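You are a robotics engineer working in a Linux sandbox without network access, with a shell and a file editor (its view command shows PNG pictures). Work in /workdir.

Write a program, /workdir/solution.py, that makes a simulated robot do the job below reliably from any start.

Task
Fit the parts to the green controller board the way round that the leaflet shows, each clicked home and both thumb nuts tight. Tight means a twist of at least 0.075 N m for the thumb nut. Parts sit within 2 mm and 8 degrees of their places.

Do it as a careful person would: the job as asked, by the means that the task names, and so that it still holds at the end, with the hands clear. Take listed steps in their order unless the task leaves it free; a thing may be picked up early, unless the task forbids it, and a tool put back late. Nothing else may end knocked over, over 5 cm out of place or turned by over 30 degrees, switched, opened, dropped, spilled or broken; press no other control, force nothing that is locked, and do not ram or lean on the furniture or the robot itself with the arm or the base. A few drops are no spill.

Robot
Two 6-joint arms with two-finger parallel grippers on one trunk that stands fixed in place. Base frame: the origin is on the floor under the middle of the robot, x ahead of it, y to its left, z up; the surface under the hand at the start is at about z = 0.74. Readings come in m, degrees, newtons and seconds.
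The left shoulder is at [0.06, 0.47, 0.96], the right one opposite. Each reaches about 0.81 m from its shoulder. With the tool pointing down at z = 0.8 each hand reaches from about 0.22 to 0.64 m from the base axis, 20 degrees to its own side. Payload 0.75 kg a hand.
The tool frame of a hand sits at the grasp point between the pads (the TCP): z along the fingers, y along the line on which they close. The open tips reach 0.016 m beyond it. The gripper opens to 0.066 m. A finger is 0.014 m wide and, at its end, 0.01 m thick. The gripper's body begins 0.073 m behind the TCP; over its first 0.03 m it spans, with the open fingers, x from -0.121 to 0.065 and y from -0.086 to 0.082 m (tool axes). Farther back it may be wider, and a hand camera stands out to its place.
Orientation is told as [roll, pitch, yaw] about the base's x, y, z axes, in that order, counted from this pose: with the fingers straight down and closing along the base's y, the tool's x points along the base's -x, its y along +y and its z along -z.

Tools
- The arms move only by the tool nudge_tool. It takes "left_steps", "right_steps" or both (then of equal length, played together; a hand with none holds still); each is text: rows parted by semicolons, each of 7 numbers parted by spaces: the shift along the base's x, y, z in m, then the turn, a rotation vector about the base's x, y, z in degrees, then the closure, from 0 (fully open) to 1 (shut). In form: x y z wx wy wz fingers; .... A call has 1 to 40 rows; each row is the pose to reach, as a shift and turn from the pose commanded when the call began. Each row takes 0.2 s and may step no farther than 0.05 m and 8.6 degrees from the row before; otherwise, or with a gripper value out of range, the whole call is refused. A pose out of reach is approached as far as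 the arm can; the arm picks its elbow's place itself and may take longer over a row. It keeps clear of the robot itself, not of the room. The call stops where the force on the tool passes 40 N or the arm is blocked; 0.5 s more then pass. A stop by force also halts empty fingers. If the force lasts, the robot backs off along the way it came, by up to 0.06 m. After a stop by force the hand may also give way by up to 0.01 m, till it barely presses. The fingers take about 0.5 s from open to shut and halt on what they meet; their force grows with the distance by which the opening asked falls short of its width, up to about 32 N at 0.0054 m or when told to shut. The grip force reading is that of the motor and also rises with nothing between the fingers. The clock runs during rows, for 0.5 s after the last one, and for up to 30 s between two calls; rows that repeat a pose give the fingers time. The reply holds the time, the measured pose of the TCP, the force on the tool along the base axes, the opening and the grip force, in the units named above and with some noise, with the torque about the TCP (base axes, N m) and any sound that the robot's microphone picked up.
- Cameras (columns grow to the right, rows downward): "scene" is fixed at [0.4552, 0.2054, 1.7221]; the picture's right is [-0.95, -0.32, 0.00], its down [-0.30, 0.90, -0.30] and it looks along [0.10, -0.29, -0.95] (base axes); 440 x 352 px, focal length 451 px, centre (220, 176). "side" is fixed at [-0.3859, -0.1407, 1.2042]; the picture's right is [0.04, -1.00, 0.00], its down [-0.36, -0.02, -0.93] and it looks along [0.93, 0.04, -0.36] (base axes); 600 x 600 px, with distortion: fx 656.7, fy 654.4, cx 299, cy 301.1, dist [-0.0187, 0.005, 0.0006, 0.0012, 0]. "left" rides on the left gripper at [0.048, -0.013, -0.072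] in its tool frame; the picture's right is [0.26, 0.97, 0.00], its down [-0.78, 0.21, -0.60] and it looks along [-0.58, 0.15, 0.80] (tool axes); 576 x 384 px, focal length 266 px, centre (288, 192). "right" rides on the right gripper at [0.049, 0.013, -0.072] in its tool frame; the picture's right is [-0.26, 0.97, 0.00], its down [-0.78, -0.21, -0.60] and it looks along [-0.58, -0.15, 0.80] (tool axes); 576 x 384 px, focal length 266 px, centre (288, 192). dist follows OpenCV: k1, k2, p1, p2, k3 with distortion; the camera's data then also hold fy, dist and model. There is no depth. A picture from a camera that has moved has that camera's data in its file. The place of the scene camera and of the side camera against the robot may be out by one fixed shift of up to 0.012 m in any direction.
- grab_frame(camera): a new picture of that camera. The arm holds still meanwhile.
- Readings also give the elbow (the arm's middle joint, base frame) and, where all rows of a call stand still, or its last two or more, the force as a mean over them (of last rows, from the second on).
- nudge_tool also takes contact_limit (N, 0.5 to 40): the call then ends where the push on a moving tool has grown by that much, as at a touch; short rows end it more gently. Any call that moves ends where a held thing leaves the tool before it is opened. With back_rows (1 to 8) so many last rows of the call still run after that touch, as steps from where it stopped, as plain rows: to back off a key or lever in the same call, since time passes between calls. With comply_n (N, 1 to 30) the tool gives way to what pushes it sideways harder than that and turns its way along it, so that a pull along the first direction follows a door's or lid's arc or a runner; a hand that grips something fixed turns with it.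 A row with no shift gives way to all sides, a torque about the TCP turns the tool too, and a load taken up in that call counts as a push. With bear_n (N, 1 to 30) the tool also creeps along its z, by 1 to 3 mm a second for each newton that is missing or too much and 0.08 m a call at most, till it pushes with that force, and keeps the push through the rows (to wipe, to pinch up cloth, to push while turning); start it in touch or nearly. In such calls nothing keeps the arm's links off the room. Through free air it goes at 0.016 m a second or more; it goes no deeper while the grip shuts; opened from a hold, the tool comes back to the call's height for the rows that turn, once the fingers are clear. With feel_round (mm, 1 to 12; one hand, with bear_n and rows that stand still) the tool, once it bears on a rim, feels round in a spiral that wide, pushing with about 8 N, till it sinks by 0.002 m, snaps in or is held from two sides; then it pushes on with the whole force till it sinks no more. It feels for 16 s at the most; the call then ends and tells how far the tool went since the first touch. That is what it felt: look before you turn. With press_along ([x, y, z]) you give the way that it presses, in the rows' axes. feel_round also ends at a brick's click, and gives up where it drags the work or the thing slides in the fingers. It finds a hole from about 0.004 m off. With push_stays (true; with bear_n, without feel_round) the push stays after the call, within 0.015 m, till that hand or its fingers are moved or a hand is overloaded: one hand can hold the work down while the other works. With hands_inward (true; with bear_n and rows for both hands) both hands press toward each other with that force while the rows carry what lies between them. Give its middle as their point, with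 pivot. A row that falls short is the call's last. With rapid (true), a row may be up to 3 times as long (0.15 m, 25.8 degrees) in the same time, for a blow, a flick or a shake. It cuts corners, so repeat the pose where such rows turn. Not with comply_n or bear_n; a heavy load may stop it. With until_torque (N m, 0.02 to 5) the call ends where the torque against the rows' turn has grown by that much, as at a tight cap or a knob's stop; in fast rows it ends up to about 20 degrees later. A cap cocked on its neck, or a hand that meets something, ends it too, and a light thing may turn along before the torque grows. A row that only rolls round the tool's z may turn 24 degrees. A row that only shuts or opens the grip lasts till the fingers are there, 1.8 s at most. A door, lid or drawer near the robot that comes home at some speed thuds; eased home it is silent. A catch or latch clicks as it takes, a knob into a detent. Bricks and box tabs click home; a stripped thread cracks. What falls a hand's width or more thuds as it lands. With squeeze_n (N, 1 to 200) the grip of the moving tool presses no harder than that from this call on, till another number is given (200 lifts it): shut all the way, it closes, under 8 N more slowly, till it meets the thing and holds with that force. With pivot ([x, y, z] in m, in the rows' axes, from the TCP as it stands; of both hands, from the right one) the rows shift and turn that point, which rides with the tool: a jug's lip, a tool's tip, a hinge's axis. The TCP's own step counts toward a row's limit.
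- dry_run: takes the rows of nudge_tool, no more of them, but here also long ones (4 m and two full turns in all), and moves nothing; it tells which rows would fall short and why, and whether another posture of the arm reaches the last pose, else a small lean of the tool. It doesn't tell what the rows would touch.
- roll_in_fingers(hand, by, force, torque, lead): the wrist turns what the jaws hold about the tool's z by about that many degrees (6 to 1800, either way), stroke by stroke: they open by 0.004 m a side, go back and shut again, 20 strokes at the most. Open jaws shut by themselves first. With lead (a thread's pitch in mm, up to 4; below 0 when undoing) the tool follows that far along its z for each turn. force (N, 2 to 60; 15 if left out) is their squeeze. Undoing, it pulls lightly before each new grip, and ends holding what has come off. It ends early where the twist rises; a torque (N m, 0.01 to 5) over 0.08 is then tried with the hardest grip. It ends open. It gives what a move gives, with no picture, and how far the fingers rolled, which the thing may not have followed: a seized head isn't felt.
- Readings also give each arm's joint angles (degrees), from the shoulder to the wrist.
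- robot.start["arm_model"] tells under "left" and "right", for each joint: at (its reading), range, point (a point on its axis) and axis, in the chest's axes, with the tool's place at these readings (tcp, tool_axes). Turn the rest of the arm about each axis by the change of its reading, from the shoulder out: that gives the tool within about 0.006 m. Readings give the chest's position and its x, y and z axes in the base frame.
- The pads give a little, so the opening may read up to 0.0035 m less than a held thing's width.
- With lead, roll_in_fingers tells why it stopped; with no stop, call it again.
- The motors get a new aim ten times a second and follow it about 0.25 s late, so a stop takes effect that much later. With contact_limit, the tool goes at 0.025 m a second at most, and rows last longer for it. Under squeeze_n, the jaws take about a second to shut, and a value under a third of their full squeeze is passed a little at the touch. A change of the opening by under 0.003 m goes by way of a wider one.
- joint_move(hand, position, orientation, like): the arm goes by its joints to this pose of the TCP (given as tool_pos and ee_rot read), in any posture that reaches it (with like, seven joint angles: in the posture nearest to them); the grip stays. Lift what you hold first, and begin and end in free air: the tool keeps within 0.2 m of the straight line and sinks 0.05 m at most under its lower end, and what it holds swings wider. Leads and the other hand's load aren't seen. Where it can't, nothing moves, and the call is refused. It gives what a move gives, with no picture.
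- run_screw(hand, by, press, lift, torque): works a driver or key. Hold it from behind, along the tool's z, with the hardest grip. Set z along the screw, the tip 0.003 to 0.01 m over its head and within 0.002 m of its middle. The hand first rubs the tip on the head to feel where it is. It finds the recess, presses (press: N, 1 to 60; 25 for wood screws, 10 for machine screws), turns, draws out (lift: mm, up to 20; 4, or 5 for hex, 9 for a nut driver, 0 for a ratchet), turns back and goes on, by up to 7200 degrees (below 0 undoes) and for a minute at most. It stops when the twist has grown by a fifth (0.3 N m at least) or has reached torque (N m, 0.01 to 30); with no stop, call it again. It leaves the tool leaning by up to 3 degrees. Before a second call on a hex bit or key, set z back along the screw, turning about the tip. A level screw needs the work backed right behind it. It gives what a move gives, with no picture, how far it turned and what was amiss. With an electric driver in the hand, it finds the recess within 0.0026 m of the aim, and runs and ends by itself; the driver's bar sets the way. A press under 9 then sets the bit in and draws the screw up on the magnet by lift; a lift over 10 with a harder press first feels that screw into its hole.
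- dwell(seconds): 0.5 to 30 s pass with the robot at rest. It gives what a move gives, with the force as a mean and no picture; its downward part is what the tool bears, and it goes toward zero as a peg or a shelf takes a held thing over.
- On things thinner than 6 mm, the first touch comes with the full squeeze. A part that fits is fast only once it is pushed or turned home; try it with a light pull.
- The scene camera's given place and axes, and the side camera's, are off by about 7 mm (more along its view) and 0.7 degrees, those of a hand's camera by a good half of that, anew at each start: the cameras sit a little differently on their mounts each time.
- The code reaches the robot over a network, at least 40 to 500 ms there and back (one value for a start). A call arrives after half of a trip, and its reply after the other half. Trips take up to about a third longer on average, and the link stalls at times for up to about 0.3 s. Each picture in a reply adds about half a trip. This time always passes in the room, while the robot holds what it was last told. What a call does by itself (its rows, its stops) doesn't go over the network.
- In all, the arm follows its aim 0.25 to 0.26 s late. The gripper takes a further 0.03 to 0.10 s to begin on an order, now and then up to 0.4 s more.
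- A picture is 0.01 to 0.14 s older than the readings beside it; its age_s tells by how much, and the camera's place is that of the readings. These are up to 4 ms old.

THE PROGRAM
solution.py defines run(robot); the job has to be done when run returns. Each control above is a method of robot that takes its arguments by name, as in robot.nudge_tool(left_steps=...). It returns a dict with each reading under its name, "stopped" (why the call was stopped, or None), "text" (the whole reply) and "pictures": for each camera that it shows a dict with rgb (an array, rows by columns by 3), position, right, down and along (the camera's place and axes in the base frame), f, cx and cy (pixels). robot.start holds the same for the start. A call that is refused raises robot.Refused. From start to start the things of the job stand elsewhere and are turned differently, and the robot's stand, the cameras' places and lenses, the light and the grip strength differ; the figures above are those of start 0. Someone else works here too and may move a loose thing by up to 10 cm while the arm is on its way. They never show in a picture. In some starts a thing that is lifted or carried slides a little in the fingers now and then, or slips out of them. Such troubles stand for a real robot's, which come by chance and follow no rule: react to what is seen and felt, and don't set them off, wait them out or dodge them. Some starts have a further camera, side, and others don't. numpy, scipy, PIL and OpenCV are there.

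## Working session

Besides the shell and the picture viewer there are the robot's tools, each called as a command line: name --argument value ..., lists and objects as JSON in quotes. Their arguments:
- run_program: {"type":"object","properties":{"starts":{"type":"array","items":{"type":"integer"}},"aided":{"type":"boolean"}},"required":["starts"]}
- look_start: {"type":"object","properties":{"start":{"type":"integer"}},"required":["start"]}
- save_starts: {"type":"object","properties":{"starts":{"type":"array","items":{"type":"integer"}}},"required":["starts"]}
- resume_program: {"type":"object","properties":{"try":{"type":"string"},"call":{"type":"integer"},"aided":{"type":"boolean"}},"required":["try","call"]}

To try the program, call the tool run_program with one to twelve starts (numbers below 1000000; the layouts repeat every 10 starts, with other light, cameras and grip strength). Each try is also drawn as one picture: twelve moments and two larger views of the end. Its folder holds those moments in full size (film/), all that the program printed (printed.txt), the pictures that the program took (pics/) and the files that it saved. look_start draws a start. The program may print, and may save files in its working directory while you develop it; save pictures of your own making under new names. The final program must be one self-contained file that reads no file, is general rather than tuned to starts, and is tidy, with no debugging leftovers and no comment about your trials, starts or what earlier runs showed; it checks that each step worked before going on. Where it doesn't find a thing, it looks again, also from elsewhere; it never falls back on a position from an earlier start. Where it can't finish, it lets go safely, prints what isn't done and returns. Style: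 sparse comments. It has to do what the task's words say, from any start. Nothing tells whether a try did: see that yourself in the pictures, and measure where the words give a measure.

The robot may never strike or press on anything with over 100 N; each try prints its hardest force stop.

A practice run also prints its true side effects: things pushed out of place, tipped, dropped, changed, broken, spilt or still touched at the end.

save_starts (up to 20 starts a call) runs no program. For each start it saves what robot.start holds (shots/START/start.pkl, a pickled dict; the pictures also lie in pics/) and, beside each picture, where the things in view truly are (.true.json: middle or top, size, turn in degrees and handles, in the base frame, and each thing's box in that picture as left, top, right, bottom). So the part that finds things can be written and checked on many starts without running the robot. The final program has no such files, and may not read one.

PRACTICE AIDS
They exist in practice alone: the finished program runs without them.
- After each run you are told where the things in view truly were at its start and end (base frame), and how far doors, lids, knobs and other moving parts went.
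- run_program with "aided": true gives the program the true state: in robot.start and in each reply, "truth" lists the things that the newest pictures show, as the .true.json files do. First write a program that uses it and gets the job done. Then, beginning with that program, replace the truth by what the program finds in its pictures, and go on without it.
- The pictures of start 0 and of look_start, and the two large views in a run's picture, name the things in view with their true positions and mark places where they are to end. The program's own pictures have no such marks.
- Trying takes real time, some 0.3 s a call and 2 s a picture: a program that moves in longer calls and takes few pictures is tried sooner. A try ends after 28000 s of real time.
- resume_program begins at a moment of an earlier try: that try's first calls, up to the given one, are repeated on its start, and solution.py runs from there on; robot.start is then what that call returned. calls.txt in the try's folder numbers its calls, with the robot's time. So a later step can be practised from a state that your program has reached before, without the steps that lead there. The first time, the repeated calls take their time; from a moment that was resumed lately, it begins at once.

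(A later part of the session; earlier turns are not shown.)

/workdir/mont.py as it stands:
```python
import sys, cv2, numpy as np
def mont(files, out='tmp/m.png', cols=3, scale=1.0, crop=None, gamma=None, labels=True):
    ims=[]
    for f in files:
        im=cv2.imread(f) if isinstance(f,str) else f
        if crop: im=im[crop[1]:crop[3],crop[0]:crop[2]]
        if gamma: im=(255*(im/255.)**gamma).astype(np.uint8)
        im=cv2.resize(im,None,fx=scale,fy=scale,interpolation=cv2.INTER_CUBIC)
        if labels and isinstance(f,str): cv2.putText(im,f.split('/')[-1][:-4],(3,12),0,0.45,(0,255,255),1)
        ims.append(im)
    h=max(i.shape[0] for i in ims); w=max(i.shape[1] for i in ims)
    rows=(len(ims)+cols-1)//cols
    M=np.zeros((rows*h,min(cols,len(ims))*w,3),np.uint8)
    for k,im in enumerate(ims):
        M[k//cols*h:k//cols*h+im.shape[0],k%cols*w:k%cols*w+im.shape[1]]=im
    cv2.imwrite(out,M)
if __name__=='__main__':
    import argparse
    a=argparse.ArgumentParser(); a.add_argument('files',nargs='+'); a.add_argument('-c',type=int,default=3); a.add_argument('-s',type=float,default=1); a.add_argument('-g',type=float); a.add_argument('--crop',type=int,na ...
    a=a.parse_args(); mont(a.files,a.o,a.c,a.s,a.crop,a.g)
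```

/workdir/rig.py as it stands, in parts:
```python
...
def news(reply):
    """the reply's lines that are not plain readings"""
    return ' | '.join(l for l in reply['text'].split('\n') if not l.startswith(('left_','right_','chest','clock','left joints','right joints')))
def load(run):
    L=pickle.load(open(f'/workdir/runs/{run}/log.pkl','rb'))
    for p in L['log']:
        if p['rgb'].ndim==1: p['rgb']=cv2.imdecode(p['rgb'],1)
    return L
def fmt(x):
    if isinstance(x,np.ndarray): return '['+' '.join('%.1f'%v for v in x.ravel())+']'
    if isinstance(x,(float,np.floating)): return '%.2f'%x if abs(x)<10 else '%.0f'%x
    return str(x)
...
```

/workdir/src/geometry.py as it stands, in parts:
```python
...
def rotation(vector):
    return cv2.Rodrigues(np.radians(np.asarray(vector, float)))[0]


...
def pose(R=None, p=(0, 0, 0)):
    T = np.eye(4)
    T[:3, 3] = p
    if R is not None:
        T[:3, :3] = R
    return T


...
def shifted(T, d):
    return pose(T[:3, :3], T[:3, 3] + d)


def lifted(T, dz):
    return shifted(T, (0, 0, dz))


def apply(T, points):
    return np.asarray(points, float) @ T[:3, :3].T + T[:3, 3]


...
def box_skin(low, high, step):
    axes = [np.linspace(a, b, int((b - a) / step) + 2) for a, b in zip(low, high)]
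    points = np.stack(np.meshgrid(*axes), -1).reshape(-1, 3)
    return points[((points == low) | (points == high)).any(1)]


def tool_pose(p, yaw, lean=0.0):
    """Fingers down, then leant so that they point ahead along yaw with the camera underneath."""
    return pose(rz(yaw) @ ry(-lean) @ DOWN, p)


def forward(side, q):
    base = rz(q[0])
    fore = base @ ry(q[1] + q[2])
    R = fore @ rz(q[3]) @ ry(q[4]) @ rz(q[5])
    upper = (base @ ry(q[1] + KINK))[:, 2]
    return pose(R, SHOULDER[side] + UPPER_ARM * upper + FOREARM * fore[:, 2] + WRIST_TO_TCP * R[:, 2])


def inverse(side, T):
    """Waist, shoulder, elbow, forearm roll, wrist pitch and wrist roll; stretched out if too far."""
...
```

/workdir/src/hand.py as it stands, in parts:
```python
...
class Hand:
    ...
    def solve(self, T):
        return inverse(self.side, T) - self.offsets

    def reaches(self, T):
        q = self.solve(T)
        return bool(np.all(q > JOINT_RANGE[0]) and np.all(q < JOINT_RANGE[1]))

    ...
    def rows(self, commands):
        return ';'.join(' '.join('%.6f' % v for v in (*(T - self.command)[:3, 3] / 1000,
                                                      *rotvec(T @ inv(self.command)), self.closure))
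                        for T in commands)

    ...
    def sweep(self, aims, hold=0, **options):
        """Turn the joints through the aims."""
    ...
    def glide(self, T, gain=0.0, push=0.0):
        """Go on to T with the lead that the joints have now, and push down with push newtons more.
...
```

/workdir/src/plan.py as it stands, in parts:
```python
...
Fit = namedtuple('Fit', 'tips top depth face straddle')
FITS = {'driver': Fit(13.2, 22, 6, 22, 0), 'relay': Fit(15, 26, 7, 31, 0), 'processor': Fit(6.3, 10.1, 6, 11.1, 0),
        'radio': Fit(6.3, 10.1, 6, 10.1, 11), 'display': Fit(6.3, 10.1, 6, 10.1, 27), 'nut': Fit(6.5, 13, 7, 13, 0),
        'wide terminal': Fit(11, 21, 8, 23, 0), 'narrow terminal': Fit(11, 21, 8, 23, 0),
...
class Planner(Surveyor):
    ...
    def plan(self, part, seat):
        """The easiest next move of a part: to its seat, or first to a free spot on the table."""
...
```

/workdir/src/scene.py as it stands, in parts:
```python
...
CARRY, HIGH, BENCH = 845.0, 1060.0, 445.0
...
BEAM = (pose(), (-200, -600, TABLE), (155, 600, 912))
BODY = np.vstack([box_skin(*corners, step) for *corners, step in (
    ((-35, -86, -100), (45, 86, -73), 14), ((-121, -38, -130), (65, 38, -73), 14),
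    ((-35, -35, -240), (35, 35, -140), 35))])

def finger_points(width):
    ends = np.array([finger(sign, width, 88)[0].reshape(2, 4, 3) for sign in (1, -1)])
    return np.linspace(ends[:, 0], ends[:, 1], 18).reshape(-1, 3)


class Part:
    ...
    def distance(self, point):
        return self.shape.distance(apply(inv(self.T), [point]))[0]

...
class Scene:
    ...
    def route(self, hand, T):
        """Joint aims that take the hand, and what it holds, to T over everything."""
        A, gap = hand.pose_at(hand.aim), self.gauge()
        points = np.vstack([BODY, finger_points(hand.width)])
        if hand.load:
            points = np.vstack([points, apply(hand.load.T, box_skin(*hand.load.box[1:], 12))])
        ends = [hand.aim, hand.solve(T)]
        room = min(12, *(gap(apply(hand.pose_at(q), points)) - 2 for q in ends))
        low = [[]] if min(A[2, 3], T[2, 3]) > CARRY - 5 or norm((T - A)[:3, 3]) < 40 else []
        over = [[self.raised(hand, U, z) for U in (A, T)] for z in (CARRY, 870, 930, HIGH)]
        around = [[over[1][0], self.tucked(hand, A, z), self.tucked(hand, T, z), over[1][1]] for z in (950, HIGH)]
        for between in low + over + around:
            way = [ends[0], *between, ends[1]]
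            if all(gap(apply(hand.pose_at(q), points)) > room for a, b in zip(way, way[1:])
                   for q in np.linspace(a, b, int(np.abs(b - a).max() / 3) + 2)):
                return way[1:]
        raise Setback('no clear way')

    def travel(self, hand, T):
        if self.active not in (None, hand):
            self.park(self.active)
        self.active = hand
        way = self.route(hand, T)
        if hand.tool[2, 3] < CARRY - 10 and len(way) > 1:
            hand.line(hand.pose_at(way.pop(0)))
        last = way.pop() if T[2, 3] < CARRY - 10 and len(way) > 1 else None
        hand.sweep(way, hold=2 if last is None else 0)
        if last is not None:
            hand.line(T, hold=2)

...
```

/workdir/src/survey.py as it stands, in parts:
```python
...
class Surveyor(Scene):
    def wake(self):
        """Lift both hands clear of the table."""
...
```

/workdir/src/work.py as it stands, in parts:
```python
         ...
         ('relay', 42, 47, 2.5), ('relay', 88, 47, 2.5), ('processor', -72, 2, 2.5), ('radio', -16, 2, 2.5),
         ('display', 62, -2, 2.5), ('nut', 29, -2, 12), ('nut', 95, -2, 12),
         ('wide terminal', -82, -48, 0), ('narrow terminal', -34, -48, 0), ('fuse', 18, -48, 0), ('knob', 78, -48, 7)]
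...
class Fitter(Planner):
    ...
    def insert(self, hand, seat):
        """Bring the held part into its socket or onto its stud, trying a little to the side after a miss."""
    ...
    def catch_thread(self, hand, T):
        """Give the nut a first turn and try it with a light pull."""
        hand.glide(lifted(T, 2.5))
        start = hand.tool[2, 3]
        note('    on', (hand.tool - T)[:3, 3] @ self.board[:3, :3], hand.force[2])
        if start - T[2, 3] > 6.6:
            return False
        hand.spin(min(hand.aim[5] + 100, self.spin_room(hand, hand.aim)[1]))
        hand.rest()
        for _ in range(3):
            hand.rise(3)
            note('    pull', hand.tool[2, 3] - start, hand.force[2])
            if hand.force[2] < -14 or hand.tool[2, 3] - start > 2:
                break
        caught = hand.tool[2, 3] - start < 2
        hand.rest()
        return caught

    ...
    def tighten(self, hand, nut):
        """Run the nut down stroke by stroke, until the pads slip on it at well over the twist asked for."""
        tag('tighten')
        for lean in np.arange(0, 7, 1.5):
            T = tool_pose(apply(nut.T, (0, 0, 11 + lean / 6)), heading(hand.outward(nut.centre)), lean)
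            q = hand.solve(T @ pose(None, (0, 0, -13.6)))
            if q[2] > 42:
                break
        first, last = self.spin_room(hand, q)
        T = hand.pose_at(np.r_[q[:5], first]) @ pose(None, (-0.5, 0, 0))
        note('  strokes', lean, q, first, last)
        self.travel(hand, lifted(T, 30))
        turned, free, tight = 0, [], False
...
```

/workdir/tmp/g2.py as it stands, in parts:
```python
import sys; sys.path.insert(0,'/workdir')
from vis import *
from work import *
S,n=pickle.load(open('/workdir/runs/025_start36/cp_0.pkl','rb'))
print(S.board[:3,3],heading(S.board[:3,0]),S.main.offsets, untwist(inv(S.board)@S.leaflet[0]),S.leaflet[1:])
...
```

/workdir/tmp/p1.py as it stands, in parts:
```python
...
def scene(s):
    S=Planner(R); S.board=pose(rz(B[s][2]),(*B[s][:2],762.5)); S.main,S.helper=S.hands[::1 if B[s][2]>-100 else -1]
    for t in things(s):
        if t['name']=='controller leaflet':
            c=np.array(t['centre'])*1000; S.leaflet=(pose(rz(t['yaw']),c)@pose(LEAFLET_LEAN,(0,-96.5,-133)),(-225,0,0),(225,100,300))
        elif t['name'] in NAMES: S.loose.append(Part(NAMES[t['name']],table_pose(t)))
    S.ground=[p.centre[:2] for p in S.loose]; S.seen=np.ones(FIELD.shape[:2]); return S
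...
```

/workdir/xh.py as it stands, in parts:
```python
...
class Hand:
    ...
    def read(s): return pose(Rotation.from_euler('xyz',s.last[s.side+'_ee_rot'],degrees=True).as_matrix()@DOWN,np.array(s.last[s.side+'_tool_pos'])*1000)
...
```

```bash
cd /workdir; awk '$1>=570 && $1<=592' runs/025_start33/notes.txt | cut -c1-110; awk '$1>=268 && $1<=290' runs/025_start33/notes.txt | cut -c1-110; echo; awk '$1>=464 && $1<=500' runs/025_start36/notes.txt | cut -c1-110; python - <<'E'
import sys; sys.path.insert(0,'/workdir')
from vis import *
ims=[]
for run,rng,key in (('025_start33',(572,584),'knob'),('025_start33',(272,282),'processor'),('025_start36',(464,475),'wide')):
    L=load(run)
    for p in L['log']:
        if rng[0]<=p['n']<=rng[1]:
            print(p['n'],p['tag'],[(t['name'][:8],np.round(np.array(t['centre'])*1000,1).tolist(),t.get('yaw'),t.get('tilt')) for t in p['truth'] if key in t['name']])
            im=np.ascontiguousarray(p['rgb'][::-1,::-1,::-1]); cv2.putText(im,'%d %s'%(p['n'],p['tag']),(3,14),0,0.6,(0,255,255),2); ims.append(cv2.resize(im,None,fx=.7,fy=.7,interpolation=cv2.INTER_AREA))
mont(ims,cols=3)
E
```

```text
572 inspect knob 23 0.42 [0.2 2.5 0.0]
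572 plan knob right True 2.87 24 [190.7 -250.1 748.5]
576   sight -5.33 0.18 [1.8 1.3 0.0]
576 SETBACK the knob is not where it was
580 inspect knob 41 0.53 [-0.4 5.3 0.0]
580 plan knob right True 2.92 24 [190.4 -244.7 748.5]
584   sight -10 0.13 [1.5 2.2 0.0]
584 SETBACK the knob is not where it was
588 inspect knob 36 0.50 [-0.0 6.7 0.0]
588 plan knob right True 2.88 24 [190.6 -238.0 748.5]
592   sight -7.71 0.15 [1.5 2.2 0.0]
592 SETBACK the knob is not where it was
276   down [-0.4 0.8 0.5]
277   sight -160 0.21 [-13.2 -5.6 -11.7]
277 SETBACK the processor is not where it was
282 inspect processor -110 0.00 [19.1 24.9 127.2]
282 SETBACK the processor is not where it was
289 inspect processor 663 0.75 [0.0 0.5 0.1]
289 plan processor right False 7.58 24 [577.1 -68.8 747.0]

464 inspect nut 244 0.53 [0.3 0.3 0.0]
464 plan nut right True inf 3.00 [532.7 -33.6 746.5]
464 SETBACK the nut is out of reach
465 STEP 10 wide terminal
469 inspect wide terminal 343 0.74 [0.4 0.3 0.7]
469 plan wide terminal right False 7.66 12 [474.8 -29.7 751.5]
472   sight 231 0.23 [-0.3 -23.2 -7.8]
472 SETBACK the wide terminal is not where it was
475 inspect wide terminal 248 0.23 [-1.1 -29.2 -174.7]
475 SETBACK the wide terminal is not where it was
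482 inspect wide terminal 246 0.25 [1.3 2.6 9.2]
482 SETBACK the wide terminal is not where it was
497 inspect wide terminal 250 0.28 [1.3 -0.3 7.7]
497 SETBACK the wide terminal is not where it was
572 inspect knob [('push-on ', [210.0, -130.0, 748.0], -39.0, 0)]
576 hover knob [('push-on ', [210.0, -130.0, 748.0], -39.0, 0)]
580 inspect knob [('push-on ', [210.0, -130.0, 748.0], -39.0, 0)]
584 hover knob [('push-on ', [210.0, -130.0, 748.0], -39.0, 0)]
277 down processor [('processo', [579.0, -67.0, 747.0], 24.0, 0)]
282 inspect processor [('processo', [579.0, -67.0, 747.0], 24.0, 0)]
464 inspect nut [('wide ter', [475.0, -29.0, 751.0], -27.0, 0)]
469 inspect wide terminal [('wide ter', [475.0, -29.0, 751.0], -27.0, 0)]
472 hover wide terminal [('wide ter', [465.0, -48.0, 747.0], -27.0, 90)]
475 inspect wide terminal [('wide ter', [465.0, -48.0, 747.0], -27.0, 90)]
```

View /workdir/tmp/m.png

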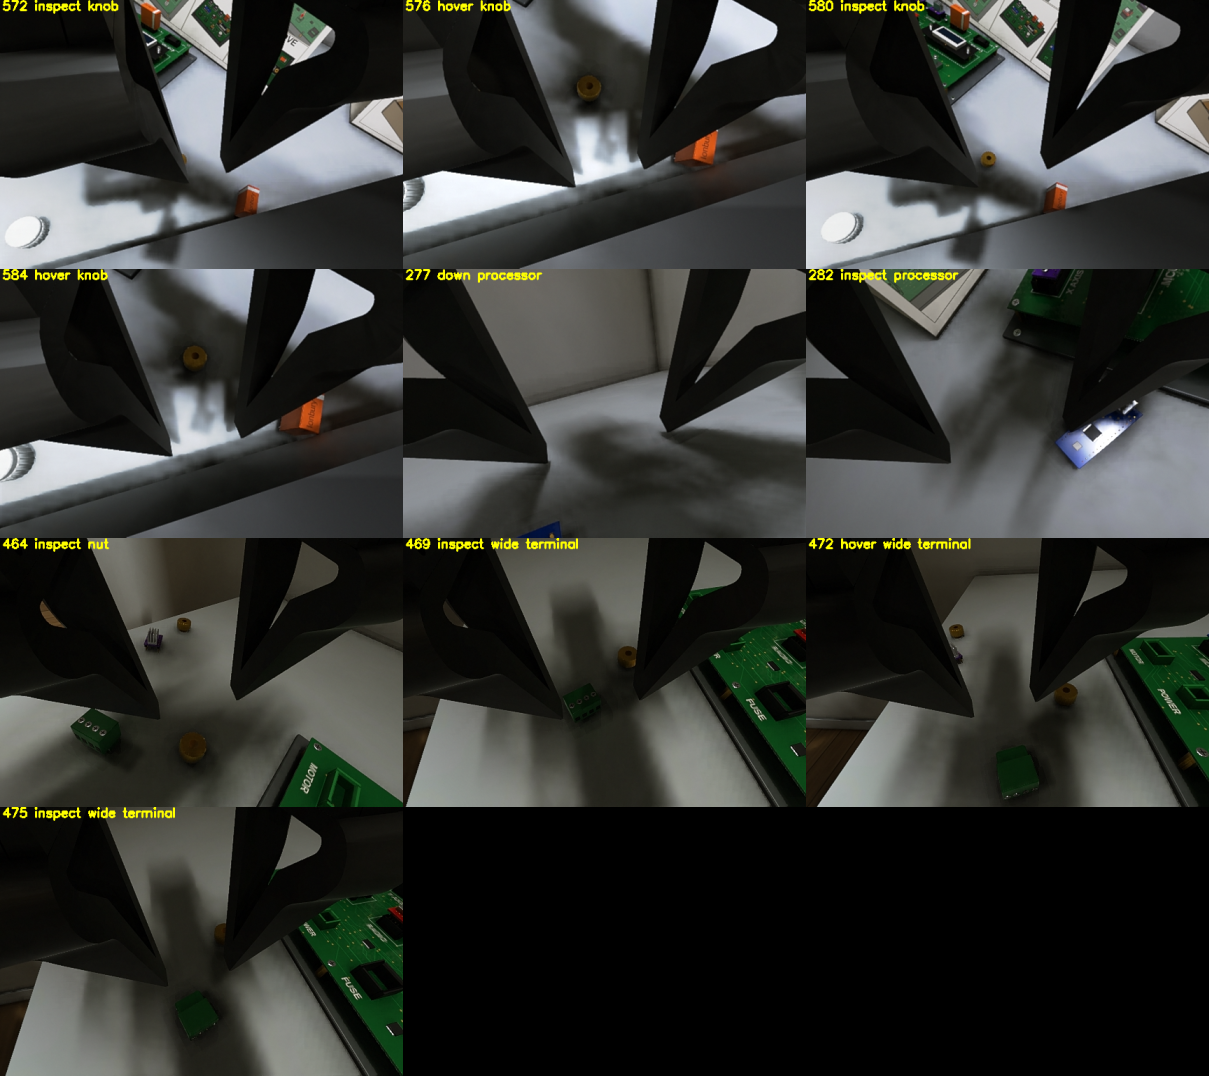

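```bash
cd /workdir; cat > tmp/g3.py <<'E'
import sys; sys.path.insert(0,'/workdir')
from vis import *
from work import *
L=pickle.load(open('/workdir/runs/025_start36/log.pkl','rb')); S,n=pickle.load(open('/workdir/runs/025_start36/cp_10.pkl','rb'))
part=[p for p in S.loose if p.name=='wide terminal'][0]; print(part.centre)
for c in L['calls']:
    if 466<=c['n']<=472:
        r=c['reply']; print(c['n'],c['tag'],r['clock'],r['right_tool_pos'],r['right_ee_rot'],r['right_joint angles'],r['right_force'],r['right_gripper_width'],news(r))
        B=c['before']['right']
        for row in c['args'].get('right_steps','').split(';'):
            v=np.array(row.split(),float); T=pose(rotation(v[3:6])@B[:3,:3],B[:3,3]+v[:3]*1000); q=inverse('right',T); U=forward('right',q+c['offsets']['right'])
            print('    ',fmt(U[:3,3]),fmt(q),'%.1f'%part.shape.distance(apply(inv(part.T)@U,finger_points(r['right_gripper_width']*1000))).min())
E
python tmp/g3.py
```

```text
[474.23 -29.74 751.55]
466 inspect wide terminal 833.1 [0.5251, -0.0262, 0.8399] [-12.2, -7.7, 103.9] [43.5, 62.5, 0.0, 29.8, 0.5, 73.3, -59.7] [-0.7, -2.3, -6.5] 0.0409 
     [531.5 -19.4 873.7] [43.6 59.7 29.5 0.5 72.4 -59.5] 88.3
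     [531.1 -19.8 881.7] [43.6 59.6 28.3 0.5 73.7 -59.5] 96.3
467 inspect wide terminal 835.4 [0.4747, -0.0439, 0.8427] [0.9, 0.3, 47.0] [45.5, 64.1, 0.0, 24.9, 0.9, 91.4, -1.6] [-18.7, -19.9, -0.1] 0.0409 
     [524.3 -21.9 876.9] [43.9 60.1 27.7 0.6 76.0 -52.2] 92.4
     [517.4 -24.2 872.4] [44.1 60.7 27.2 0.6 78.2 -44.9] 88.8
     [510.5 -26.6 868.1] [44.4 61.2 26.6 0.7 80.5 -37.6] 85.5
     [503.6 -29.1 864.1] [44.6 61.8 26.0 0.8 82.7 -30.3] 82.5
     [496.6 -31.7 860.4] [44.9 62.3 25.4 0.8 85.0 -23.0] 79.7
     [489.6 -34.4 857.0] [45.2 62.9 24.8 0.9 87.2 -15.8] 77.1
     [482.6 -37.2 853.9] [45.4 63.4 24.2 1.0 89.5 -8.5] 74.6
     [475.7 -40.0 851.0] [45.7 64.0 23.6 1.1 91.7 -1.2] 72.2
468 inspect wide terminal 837.2 [0.4752, -0.0428, 0.7948] [1.1, 1.2, 46.9] [45.5, 68.2, 0.0, 25.9, 1.1, 87.1, -1.5] [-19.3, -19.3, 2.2] 0.0409 
     [476.6 -39.0 849.6] [45.7 64.0 23.7 1.1 91.2 -1.2] 70.7
     [475.7 -39.9 832.4] [45.7 64.9 25.2 1.1 89.5 -1.2] 53.6
     [476.7 -38.9 817.7] [45.7 66.2 25.5 1.1 88.0 -1.2] 38.9
     [477.7 -38.0 803.0] [45.7 67.7 25.3 1.1 86.7 -1.2] 24.2
     [477.7 -38.0 803.0] [45.7 67.7 25.3 1.1 86.7 -1.2] 24.2
     [477.7 -38.0 803.0] [45.7 67.7 25.3 1.1 86.7 -1.2] 24.2
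470 hover wide terminal 841.4 [0.4756, -0.0418, 0.7951] [1.0, 1.0, 46.9] [45.5, 68.3, 0.0, 25.6, 1.0, 87.1, -1.4] [-15.4, -16.1, 1.9] 0.0329 
     [477.7 -38.0 803.0] [45.7 67.7 25.3 1.1 86.7 -1.2] 24.2
     [477.7 -38.0 803.0] [45.7 67.7 25.3 1.1 86.7 -1.2] 24.2
     [477.7 -38.0 803.0] [45.7 67.7 25.3 1.1 86.7 -1.2] 24.2
471 hover wide terminal 843.1 [0.4752, -0.0297, 0.8014] [0.9, -12.1, 62.8] [45.2, 54.7, 0.0, 52.3, 5.1, 61.8, -19.8] [17.7, 19.3, -3.8] 0.0329 
     [481.1 -30.2 812.4] [45.5 62.4 34.3 2.4 78.4 -7.3] 32.7
     [482.2 -25.5 822.6] [45.4 57.1 43.2 3.8 70.0 -13.5] 42.5
     [481.1 -24.0 833.4] [45.2 51.7 52.2 5.1 61.7 -19.6] 52.8
     [481.1 -24.0 833.4] [45.2 51.7 52.2 5.1 61.7 -19.6] 52.8
     [481.1 -24.0 833.4] [45.2 51.7 52.2 5.1 61.7 -19.6] 52.8
```

```bash
cd /workdir
cat carve.py | head -40; python - <<'E'
import cv2,numpy as np
a=cv2.imread('/workdir/shots/0/pics/000_side.png') 
import glob; print(glob.glob('/workdir/shots/0/pics/*'))
b=cv2.imread('/workdir/shots/0/pics/000_scene.png')
a=cv2.resize(a[60:360,60:600],None,fx=2.2,fy=2.2,interpolation=cv2.INTER_CUBIC)
b=cv2.resize(b[0:260,0:440],(a.shape[1],int(260*a.shape[1]/440)),interpolation=cv2.INTER_CUBIC)
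cv2.imwrite('/workdir/tmp/m.png',(255*(np.vstack([a,b])/255.)**0.6).astype(np.uint8))
E
```

```text
from crops import *
def sample(v,P,img=None):
    u=proj(v,P).astype(np.float32); img=v['pic']['rgb'] if img is None else img
    sh=u.shape[:-1]; u=u.reshape(sh[0],-1,2)
    m=FING if v['pic']['cam']=='right' else FING[:,::-1].copy()
    okk=cv2.remap(1-m,u[...,0],u[...,1],cv2.INTER_NEAREST).reshape(sh)>0
    val=cv2.remap(img,u[...,0],u[...,1],cv2.INTER_LINEAR)
    return val.reshape(sh+img.shape[2:]),okk
def notgreen(v):
    r=v['pic']['rgb'].astype(np.float32); g=(r[...,1]-0.5*r[...,0]-0.5*r[...,2])
    loc=cv2.dilate(cv2.GaussianBlur(g,(0,0),1),np.ones((7,7)))
    return np.clip(1-g/np.maximum(loc,6),0,1).astype(np.float32)
def near(VV,c,lim=150):
    return [v for v in VV if 0<(np.array(c)-v['T'][:3,3]*1000)@v['T'][:3,2]<lim and (np.abs(proj(v,np.array(c))-[288,192])<[288,192]).all()]
def carve(VV,x0,x1,y0,y1,z1,res=0.25,q=25):
    xs,ys,zs=np.arange(x0,x1,res),np.arange(y0,y1,res),np.arange(0,z1,res)
    P=np.stack(np.meshgrid(xs,ys,zs,indexing='ij'),-1); S=[]
    for v in near(VV,[(x0+x1)/2,(y0+y1)/2,3],125):
        if 'ng' not in v: v['ng']=notgreen(v)
        a,o=sample(v,P,v['ng']); a[~o]=2; S.append(a.astype(np.float16))
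    S=np.sort(np.array(S),0); n=(S<1.5).sum(0)
    return np.take_along_axis(S,(n*q//100)[None],0)[0].astype(np.float32),xs,ys,zs
if __name__=='__main__':
    from scipy import ndimage as ni
    VV=pickle.load(open('tmp/bviews2.pkl','rb'))
    for name,r in dict(drv=(-18,10,36,58,14),drv1=(-98,-70,36,58,14),relay=(22,62,36,58,14),mcu=(-98,-46,-10,14,14),radio=(-30,-2,-10,14,14),dispA=(40,84,4,20,14),dispB=(50,74,-24,-8,14),stud1=(22,38,-10,6,24),stud2=(86,102,-10,6,24),fuse=(10,42,-60,-32,16),pot=(76,100,-58,-34,26),caps=(-72,-56,40,54,14),cap3=(10,24,40,54,14)).items():
        Vx,xs,ys,zs=carve(VV,*r,res=0.25 if r[1]-r[0]<35 else 0.33)
        B=Vx>0.5; print(name)
        for z in ([3,6] if r[4]<20 else [3,7,12,16]):
            lab,n=ni.label(B[:,:,np.searchsorted(zs,z)])
            for k,s in enumerate(ni.find_objects(lab)):
                m=lab==k+1
                if m.sum()<60: continue
                dx=xs[1]-xs[0]; px=m.sum(1); py=m.sum(0); ix=np.where(px>px.max()*.3)[0]; iy=np.where(py>py.max()*.3)[0]
                top=np.percentile(B[m][:,:].sum(1)*dx,60)
                print('   z',z,'x %.1f..%.1f (c %.2f) y %.1f..%.1f (c %.2f) top %.1f'%(xs[ix[0]]-dx/2,xs[ix[-1]]+dx/2,(xs[ix[0]]+xs[ix[-1]])/2,ys[iy[0]]-dx/2,ys[iy[-1]]+dx/2,(ys[iy[0]]+ys[iy[-1]])/2,top))
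['/workdir/shots/0/pics/000_scene.png', '/workdir/shots/0/pics/000_left.json', '/workdir/shots/0/pics/000_left.png', '/workdir/shots/0/pics/000_side.true.json', '/workdir/shots/0/pics/000_scene.json', '/workdir/shots/0/pics/000_scene.true.json', '/workdir/shots/0/pics/000_right.true.json', '/workdir/shots/0/pics/000_right.png', '/workdir/shots/0/pics/000_left.true.json', '/workdir/shots/0/pics/000_side.json', '/workdir/shots/0/pics/000_right.json', '/workdir/shots/0/pics/000_side.png']
```

View /workdir/tmp/m.png

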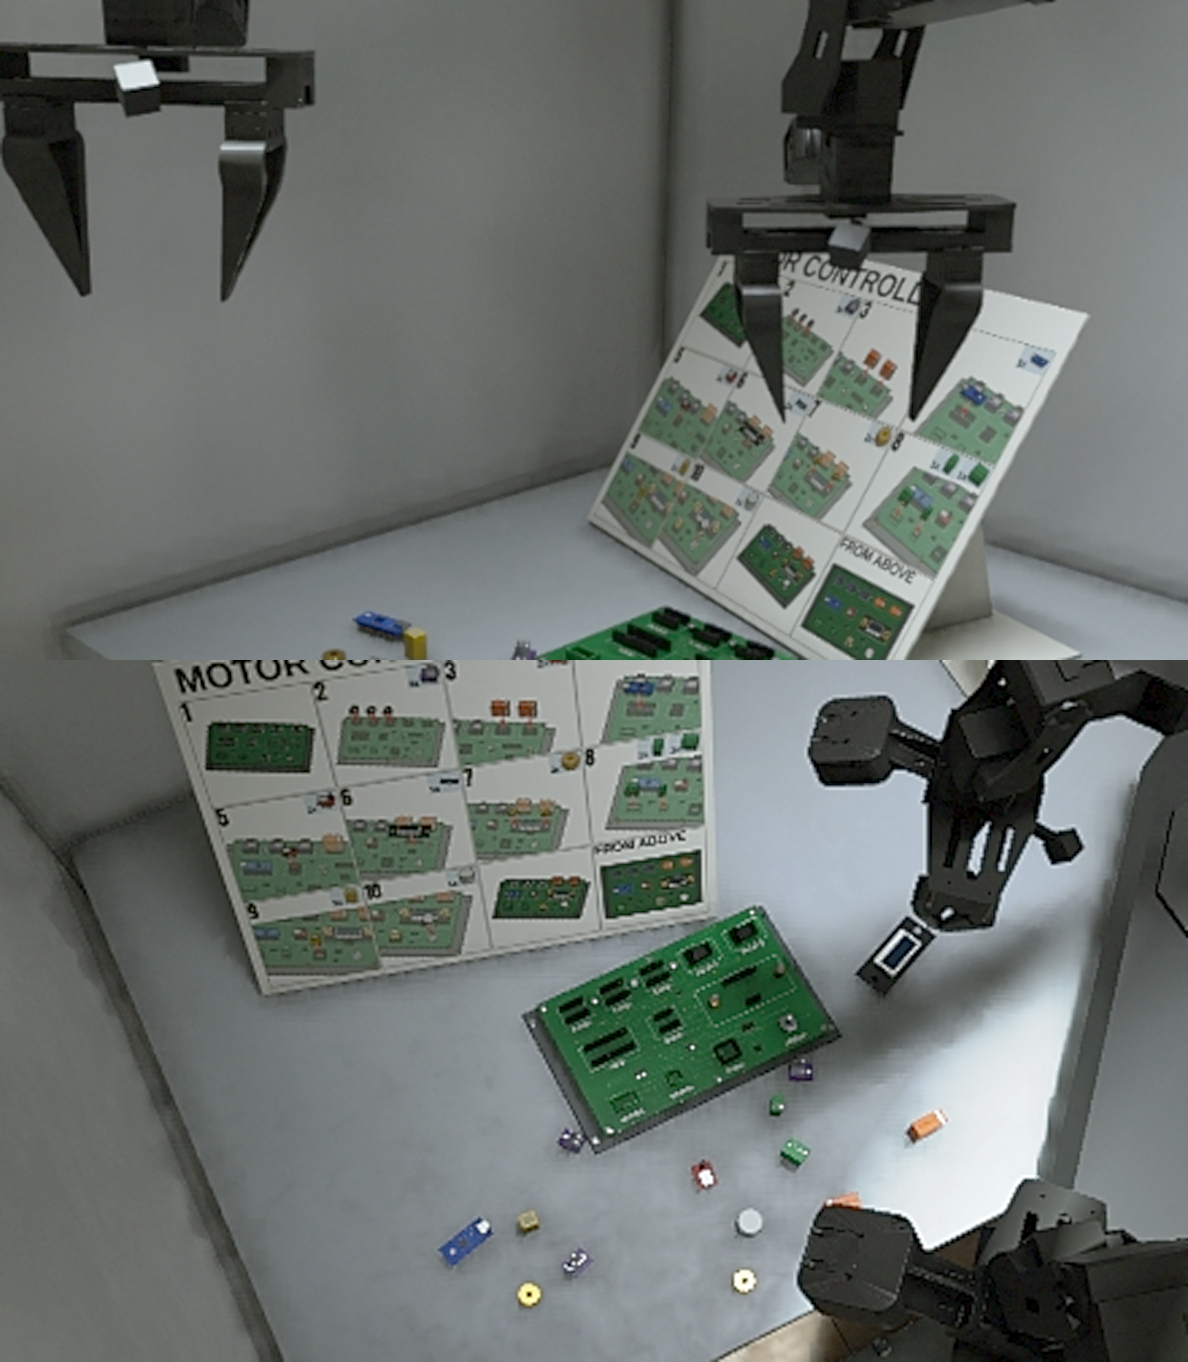

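```bash
cd /workdir; python - <<'E'
import re
s=open('src/scene.py').read()
s=s.replace("""    ((-35, -86, -100), (45, 86, -73), 14), ((-121, -38, -130), (65, 38, -73), 14),
    ((-35, -35, -240), (35, 35, -140), 35))])""","""    ((-23, -79, -100), (23, 79, -73), 14), ((-121, -38, -130), (65, 38, -73), 14),
    ((40, -23, -70), (58, 23, -62), 16), ((-35, -35, -240), (35, 35, -140), 35))])""")
s=s.replace("""        low = [[]] if min(A[2, 3], T[2, 3]) > CARRY - 5 or norm((T - A)[:3, 3]) < 40 else []
""","""        low = [[]] if min(A[2, 3], T[2, 3]) > CARRY - 5 or np.abs(ends[1] - ends[0])[:5].max() < 4 else []
""")
s=s.replace("""        hand.sweep(way, hold=2 if last is None else 0)
""","""        eased = [a + share * (b - a) for a, b in zip([hand.aim] + way, way) for share in (0.04, 1)]
        hand.sweep(eased, hold=2 if last is None else 0)
""")
open('src/scene.py','w').write(s)
s=open('src/work.py').read()
s=s.replace("('nut', 29, -2, 12), ('nut', 95, -2, 12)","('nut', 29, -2, 17), ('nut', 95, -2, 17)")
s=s.replace("hand.glide(lifted(T, 2.5))\n        start","hand.glide(lifted(T, -2.5))\n        start").replace("if start - T[2, 3] > 6.6:","if start - T[2, 3] > 1.6:")
s=s.replace("apply(nut.T, (0, 0, 11 + lean / 6))","apply(nut.T, (0, 0, 6 + lean / 6))")
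open('src/work.py','w').write(s)
s=open('src/plan.py').read()
s=s.replace("'nut': Fit(6.5, 13, 7, 13, 0)","'nut': Fit(6.5, 13, 2, 13, 0)")
open('src/plan.py','w').write(s)
E
cat > solution.py <<'E'
import sys; sys.path.insert(0,'/workdir')
from rig import *
from work import *
def run(robot):
    S=Fitter(robot); S.wake(); H=S.hands[1]
    S.travel(H,tool_pose((300,-320,960),20)); out=[]
    rng=np.random.default_rng(0); S.board=None
    far=lambda P:(lambda off:(np.sqrt((off.clip(0)**2).sum(1))+off.max(1).clip(None,0)).min())(np.abs(P-(np.array(BEAM[1])+BEAM[2])/2)-(np.array(BEAM[2])-BEAM[1])/2)
    while len(out)<260:
        T=tool_pose((rng.uniform(168,250),rng.uniform(-330,-100),rng.choice([768,790,845])),rng.uniform(-180,180),rng.uniform(-45,45))
        if not H.reaches(T): continue
        g=[far(apply(T,P)) for P in (BODY,finger_points(35))]
        if not 0<min(g)<50: continue
        U=shifted(T,(100,0,0))
        if not H.reaches(U): continue
        qs=np.linspace(H.aim,H.solve(U),6)[1:]
        r=robot.dry_run(right_steps=H.rows([forward('right',q) for q in qs]+[T]))
        out.append((T,g,r['text']))
    pickle.dump(out,open('dry.pkl','wb'))
E
```

```text
(no output)
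```

run_program --starts '[33]'

```text
start 33: the program ran to its end; ended at 72 s after 265 calls; force stops 0; side effects: none; picture: runs/026_start33/film.png
truly, at the start (base frame, m): driver module middle [0.516, 0.002, 0.751], turned -172.0 degrees; driver module middle [0.365, -0.158, 0.751], turned 116.0 degrees; driver module middle [0.51, 0.122, 0.751], turned -176.0 degrees; plug-in relay middle [0.31, -0.084, 0.755], turned -23.0 degrees; plug-in relay middle [0.193, -0.32, 0.755], turned -32.0 degrees; processor module middle [0.651, -0.075, 0.747], turned 86.0 degrees; radio module middle [0.274, -0.293, 0.751], turned -55.0 degrees; wide terminal block middle [0.345, -0.254, 0.751], turned -11.0 degrees; narrow terminal block middle [0.303, -0.171, 0.751], turned 22.0 degrees; cartridge fuse middle [0.262, -0.16, 0.751], turned 163.0 degrees; display module middle [0.421, -0.071, 0.748], turned -129.0 degrees; thumb nut middle [0.252, -0.26, 0.746], turned -27.0 degrees; thumb nut middle [0.397, -0.027, 0.746], turned -155.0 degrees; push-on knob middle [0.21, -0.13, 0.748], turned -39.0 degrees; controller leaflet middle [0.563, -0.387, 0.873], turned -144.0 degrees; mailer leaflet middle [0.204, -0.809, 0.873], turned -135.0 degrees
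truly, at the end (base frame, m): driver module middle [0.516, 0.002, 0.751], turned -172.0 degrees; driver module middle [0.365, -0.158, 0.751], turned 116.0 degrees; driver module middle [0.51, 0.122, 0.751], turned -176.0 degrees; plug-in relay middle [0.31, -0.084, 0.755], turned -23.0 degrees; processor module middle [0.651, -0.075, 0.747], turned 86.0 degrees; radio module middle [0.274, -0.293, 0.751], turned -55.0 degrees; wide terminal block middle [0.345, -0.254, 0.751], turned -11.0 degrees; narrow terminal block middle [0.303, -0.171, 0.751], turned 22.0 degrees; cartridge fuse middle [0.262, -0.16, 0.751], turned 163.0 degrees; display module middle [0.421, -0.071, 0.748], turned -129.0 degrees; thumb nut middle [0.252, -0.26, 0.746], turned -27.0 degrees; thumb nut middle [0.397, -0.027, 0.746], turned -155.0 degrees; push-on knob middle [0.21, -0.13, 0.748], turned -39.0 degrees; controller leaflet middle [0.563, -0.387, 0.873], turned -144.0 degrees
```

```bash
cd /workdir; cat > tmp/g4.py <<'E'
import sys; sys.path.insert(0,'/workdir')
from vis import *
from work import *
import re,collections
D=pickle.load(open('/workdir/runs/026_start33/dry.pkl','rb'))
print(collections.Counter(re.sub(r'[\d.]+','#',t)[:230] for _,_,t in D).most_common(5))
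bad=np.array(['6' in re.findall(r'rows? ([\d, and]+)',t+' row x')[0] if 'short' in t else False for _,_,t in D])
g=np.array([min(g) for _,g,_ in D]); 
for lo in range(0,50,5): m=(g>=lo)&(g<lo+5); print(lo,m.sum(),bad[m].sum())
for (T,gg,t),b in zip(D,bad):
    if b and min(gg)>12: print(fmt(T[:3,3]),fmt(inverse('right',T)),fmt(np.array(gg)),t[:150])
E
python tmp/g4.py | cut -c1-900 | head -50
```

```text
[('every row is in reach', 186), ("right hand would fall short: row # (row #: the arm would meet the robot's body; short by # m and # degrees; no clear posture reaches the last pose from here; it does with the tool turned by [-#, #, #] degrees about the base axes)", 27), ("right hand would fall short: row # (row #: the arm would meet the robot's body; short by # m and # degrees; no clear posture reaches the last pose from here; it does with the tool turned by [#, #, -#] degrees about the base axes)", 19), ("right hand would fall short: row # (row #: the arm would meet the robot's body; short by # m and # degrees; no clear posture reaches the last pose from here)", 11), ("right hand would fall short: row # (row #: the arm would meet the robot's body; short by # m and # degrees; no clear posture reaches the last pose from here; it does with the tool turned by [-#, #, -#] degrees about the 
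0 51 23
5 45 19
10 43 11
15 35 10
20 24 7
25 17 3
30 17 1
35 12 0
40 6 0
45 10 0
[235.4 -219.6 768.0] [31.9 22.7 141.4 82.4 37.3 -153.9] [14.2 31.0] right hand would fall short: row 6 (row 6: the arm would meet the robot's body; short by 0.003 m and 0.0 degrees; no clear posture reaches the last po
[247.2 -200.7 768.0] [44.9 18.2 138.2 66.7 18.7 68.6] [13.8 34.1] right hand would fall short: row 6 (row 6: the arm would meet the robot's body; short by 0.006 m and 0.0 degrees; no clear posture reaches the last po
[203.1 -232.5 790.0] [51.0 28.9 113.7 11.7 70.2 12.7] [17.3 24.7] right hand would fall short: row 6 (row 6: the arm would meet the robot's body; short by 0.011 m and 0.0 degrees; no clear posture reaches the last po
[186.2 -201.7 845.0] [55.0 11.5 122.5 17.1 59.6 -139.9] [19.9 19.7] right hand would fall short: row 6 (row 6: the arm would meet the robot's body; short by 0.008 m and 0.0 degrees; no clear posture reaches the last po
[214.2 -114.6 845.0] [51.5 18.9 114.7 39.3 52.5 65.8] [22.1 32.3] right hand would fall short: row 6 (row 6: the arm would meet the robot's body; short by 0.003 m and 0.0 degrees; no clear posture reaches the last po
[192.1 -225.0 845.0] [50.8 15.5 119.3 16.3 69.5 -154.7] [26.3 23.2] right hand would fall short: row 6 (row 6: the arm would meet the robot's body; short by 0.012 m and 0.0 degrees; no clear posture reaches the last po
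[200.5 -132.6 845.0] [51.3 23.1 109.1 33.7 66.7 47.9] [30.9 25.3] right hand would fall short: row 6 (row 6: the arm would meet the robot's body; short by 0.003 m and 0.0 degrees; no clear posture reaches the last po
[194.4 -218.8 845.0] [51.0 22.5 111.6 15.9 79.6 19.4] [27.2 16.9] right hand would fall short: row 6 (row 6: the arm would meet the robot's body; short by 0.016 m and 0.0 degrees; no clear posture reaches the last po
[180.0 -142.7 845.0] [58.8 19.7 110.7 21.8 64.6 -135.0] [21.9 16.8] right hand would fall short: row 6 (row 6: the arm would meet the robot's body; short by 0.013 m and 0.0 degrees; no clear posture reaches the last po
[192.8 -268.4 845.0] [42.8 3.7 134.7 20.2 56.5 39.4] [12.1 21.3] right hand would fall short: row 6 (row 6: the arm would meet the robot's body; short by 0.006 m and 0.0 degrees; no clear posture reaches the last po
[205.6 -168.0 790.0] [57.7 33.7 101.8 11.5 73.1 16.1] [12.7 27.0] right hand would fall short: row 6 (row 6: the arm would meet the robot's body; short by 0.008 m and 0.0 degrees; no clear posture reaches the last po
[213.0 -172.4 790.0] [39.8 26.7 124.3 54.3 53.9 36.0] [32.5 32.7] right hand would fall short: row 6 (row 6: the arm would meet the robot's body; short by 0.005 m and 0.0 degrees; no clear posture reaches the last po
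[208.5 -140.5 845.0] [54.6 14.9 117.6 26.6 51.2 71.3] [15.5 22.6] right hand would fall short: row 6 (row 6: the arm would meet the robot's body; short by 0.004 m and 0.0 degrees; no clear posture reaches the last po
[196.9 -150.5 845.0] [54.4 26.0 103.4 22.6 76.4 33.6] [27.9 23.3] right hand would fall short: row 6 (row 6: the arm would meet the robot's body; short by 0.004 m and 0.0 degrees; no clear posture reaches the last po
[247.3 -111.4 845.0] [60.5 25.6 97.2 4.2 66.2 -158.5] [21.6 42.0] right hand would fall short: row 5, 6 (row 5: joint 6 at its end (1 is at the shoulder); short by 0.004 m and 17.0 degrees; another posture of the arm
[247.9 -102.7 845.0] [60.4 25.7 97.0 5.8 64.4 -145.7] [19.7 50.8] right hand would fall short: row 5, 6 (row 5: joint 6 at its end (1 is at the shoulder); short by 0.006 m and 32.0 degrees; another posture of the arm
[249.3 -273.8 768.0] [55.8 25.1 123.6 -16.8 53.1 158.7] [15.3 35.8] right hand would fall short: row 6 (row 6: the arm would meet the robot's body; short by 0.011 m and 0.0 degrees; no clear posture reaches the last po
[195.7 -133.3 845.0] [52.7 21.0 111.4 32.6 63.2 -128.8] [31.0 26.0] right hand would fall short: row 6 (row 6: the arm would meet the robot's body; short by 0.008 m and 0.0 degrees; no clear posture reaches the last po
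[198.3 -238.6 845.0] [39.2 7.4 132.9 33.6 56.2 45.6] [20.0 20.7] right hand would fall short: row 6 (row 6: the arm would meet the robot's body; short by 0.012 m and 0.0 degrees; no clear posture reaches the last po
[203.4 -320.1 845.0] [26.6 -2.6 143.9 25.8 53.4 43.1] [13.5 20.1] right hand would fall short: row 6 (row 6: the arm would meet the robot's body; short by 0.009 m and 0.0 degrees; no clear posture reaches the last po
[197.2 -142.3 845.0] [57.3 27.9 99.3 18.3 79.0 29.1] [23.6 21.2] right hand would fall short: row 6 (row 6: the arm would meet the robot's body; short by 0.011 m and 0.0 degrees; no clear posture reaches the last po
[214.3 -197.8 845.0] [55.6 17.4 113.3 8.3 67.9 -161.2] [21.7 24.5] right hand would fall short: row 5, 6 (row 5: joint 6 at its end (1 is at the shoulder); short by 0.003 m and 16.0 degrees; another posture of the arm
[189.9 -248.0 845.0] [49.0 9.7 126.7 15.5 63.5 27.6] [13.1 17.4] right hand would fall short: row 6 (row 6: the arm would meet the robot's body; short by 0.011 m and 0.0 degrees; no clear posture reaches the last po
[207.6 -109.9 768.0] [51.3 31.4 115.1 50.4 45.7 50.3] [17.9 28.2] right hand would fall short: row 6 (row 6: the arm would meet the robot's body; short by 0.007 m and 0.0 degrees; no clear posture reaches the last po
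[197.5 -132.9 845.0] [60.5 26.5 99.3 13.9 75.5 27.8] [15.8 21.2] right hand would fall short: row 6 (row 6: the arm would meet the robot's body; short by 0.013 m and 0.0 degrees; no clear posture reaches the last po
[212.1 -263.5 790.0] [49.1 27.9 116.4 6.2 70.3 6.3] [24.3 32.5] right hand would fall short: row 6 (row 6: the arm would meet the robot's body; short by 0.005 m and 0.0 degrees; no clear posture reaches the last po
[203.2 -292.9 790.0] [38.8 27.7 121.6 14.9 70.6 11.4] [36.3 26.6] right hand would fall short: row 6 (row 6: the arm would meet the robot's body; short by 0.003 m and 0.0 degrees; no clear posture reaches the last po
[203.5 -309.1 845.0] [18.1 4.1 143.1 39.1 59.4 -146.1] [13.4 21.5] right hand would fall short: row 6 (row 6: the arm would meet the robot's body; short by 0.014 m and 0.0 degrees; no clear posture reaches the last po
```

```bash
cd /workdir; cat > tmp/g4.py <<'E'
import sys; sys.path.insert(0,'/workdir')
from vis import *
from work import *
import re,collections
D=pickle.load(open('/workdir/runs/026_start33/dry.pkl','rb'))
D=[d for d in D if 'at its end' not in d[2]]
bad=np.array(["robot's body" in t for _,_,t in D]); print(len(D),bad.sum())
groups=dict(rail=box_skin((-23,-79,-100),(23,79,-73),8),cam=box_skin((40,-23,-85),(58,23,-62),8),d405=box_skin((-121,-25,-130),(-30,25,-73),10),wrist=box_skin((-30,-30,-200),(30,30,-100),10),f35=finger_points(35),f66=finger_points(66))
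def dist(P,X,Z): 
    a=np.c_[P[:,0]-X,P[:,2]-Z]; return (norm(a.clip(0),axis=1)+a.max(1).clip(None,0)).min()
res=[]
for Z in range(880,1060,10):
    G={k:np.array([dist(apply(T,P),155,Z) for T,_,_ in D]) for k,P in groups.items()}
    # greedy thresholds: the largest margin per group that flags no feasible pose
    th={k:np.percentile(g[~bad],0) for k,g in G.items()}
    flagged=np.any([G[k]<th[k] for k in G],0)
    print(Z,{k:round(v) for k,v in th.items()},flagged[bad].sum(),{k:int((G[k]<th[k])[bad].sum()) for k in G})
E
python tmp/g4.py | cut -c1-900 | head -50
```

```text
251 65
880 {'rail': 1, 'cam': 8, 'd405': 17, 'wrist': 41, 'f35': 15, 'f66': 5} 16 {'rail': 3, 'cam': 1, 'd405': 0, 'wrist': 1, 'f35': 8, 'f66': 9}
890 {'rail': 1, 'cam': 8, 'd405': 9, 'wrist': 40, 'f35': 14, 'f66': 3} 15 {'rail': 3, 'cam': 1, 'd405': 0, 'wrist': 1, 'f35': 10, 'f66': 5}
900 {'rail': 1, 'cam': 8, 'd405': 4, 'wrist': 39, 'f35': 10, 'f66': 0} 9 {'rail': 3, 'cam': 1, 'd405': 0, 'wrist': 0, 'f35': 3, 'f66': 4}
910 {'rail': 1, 'cam': 7, 'd405': 3, 'wrist': 38, 'f35': 6, 'f66': -4} 6 {'rail': 4, 'cam': 1, 'd405': 0, 'wrist': 0, 'f35': 2, 'f66': 0}
920 {'rail': -5, 'cam': 4, 'd405': -6, 'wrist': 30, 'f35': 2, 'f66': -7} 3 {'rail': 0, 'cam': 3, 'd405': 0, 'wrist': 0, 'f35': 0, 'f66': 0}
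930 {'rail': -13, 'cam': 4, 'd405': -12, 'wrist': 23, 'f35': 2, 'f66': -9} 7 {'rail': 0, 'cam': 6, 'd405': 0, 'wrist': 0, 'f35': 1, 'f66': 0}
940 {'rail': -14, 'cam': 4, 'd405': -22, 'wrist': 18, 'f35': 2, 'f66': -9} 7 {'rail': 0, 'cam': 6, 'd405': 0, 'wrist': 0, 'f35': 1, 'f66': 1}
950 {'rail': -14, 'cam': 4, 'd405': -31, 'wrist': 17, 'f35': 2, 'f66': -9} 7 {'rail': 0, 'cam': 6, 'd405': 0, 'wrist': 0, 'f35': 1, 'f66': 1}
960 {'rail': -14, 'cam': 4, 'd405': -41, 'wrist': 17, 'f35': 2, 'f66': -9} 7 {'rail': 0, 'cam': 6, 'd405': 0, 'wrist': 0, 'f35': 1, 'f66': 1}
970 {'rail': -14, 'cam': 4, 'd405': -51, 'wrist': 17, 'f35': 2, 'f66': -9} 7 {'rail': 0, 'cam': 6, 'd405': 0, 'wrist': 0, 'f35': 1, 'f66': 1}
980 {'rail': -14, 'cam': 4, 'd405': -61, 'wrist': 15, 'f35': 2, 'f66': -9} 7 {'rail': 0, 'cam': 6, 'd405': 0, 'wrist': 0, 'f35': 1, 'f66': 1}
990 {'rail': -14, 'cam': 4, 'd405': -71, 'wrist': 12, 'f35': 2, 'f66': -9} 7 {'rail': 0, 'cam': 6, 'd405': 0, 'wrist': 0, 'f35': 1, 'f66': 1}
1000 {'rail': -14, 'cam': 4, 'd405': -73, 'wrist': 9, 'f35': 2, 'f66': -9} 7 {'rail': 0, 'cam': 6, 'd405': 0, 'wrist': 0, 'f35': 1, 'f66': 1}
1010 {'rail': -14, 'cam': 4, 'd405': -73, 'wrist': 6, 'f35': 2, 'f66': -9} 7 {'rail': 0, 'cam': 6, 'd405': 0, 'wrist': 0, 'f35': 1, 'f66': 1}
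1020 {'rail': -14, 'cam': 4, 'd405': -73, 'wrist': 4, 'f35': 2, 'f66': -9} 7 {'rail': 0, 'cam': 6, 'd405': 0, 'wrist': 0, 'f35': 1, 'f66': 1}
1030 {'rail': -14, 'cam': 4, 'd405': -73, 'wrist': 1, 'f35': 2, 'f66': -9} 7 {'rail': 0, 'cam': 6, 'd405': 0, 'wrist': 0, 'f35': 1, 'f66': 1}
1040 {'rail': -14, 'cam': 4, 'd405': -73, 'wrist': 1, 'f35': 2, 'f66': -9} 7 {'rail': 0, 'cam': 6, 'd405': 0, 'wrist': 0, 'f35': 1, 'f66': 1}
1050 {'rail': -14, 'cam': 4, 'd405': -73, 'wrist': 1, 'f35': 2, 'f66': -9} 7 {'rail': 0, 'cam': 6, 'd405': 0, 'wrist': 0, 'f35': 1, 'f66': 1}
```

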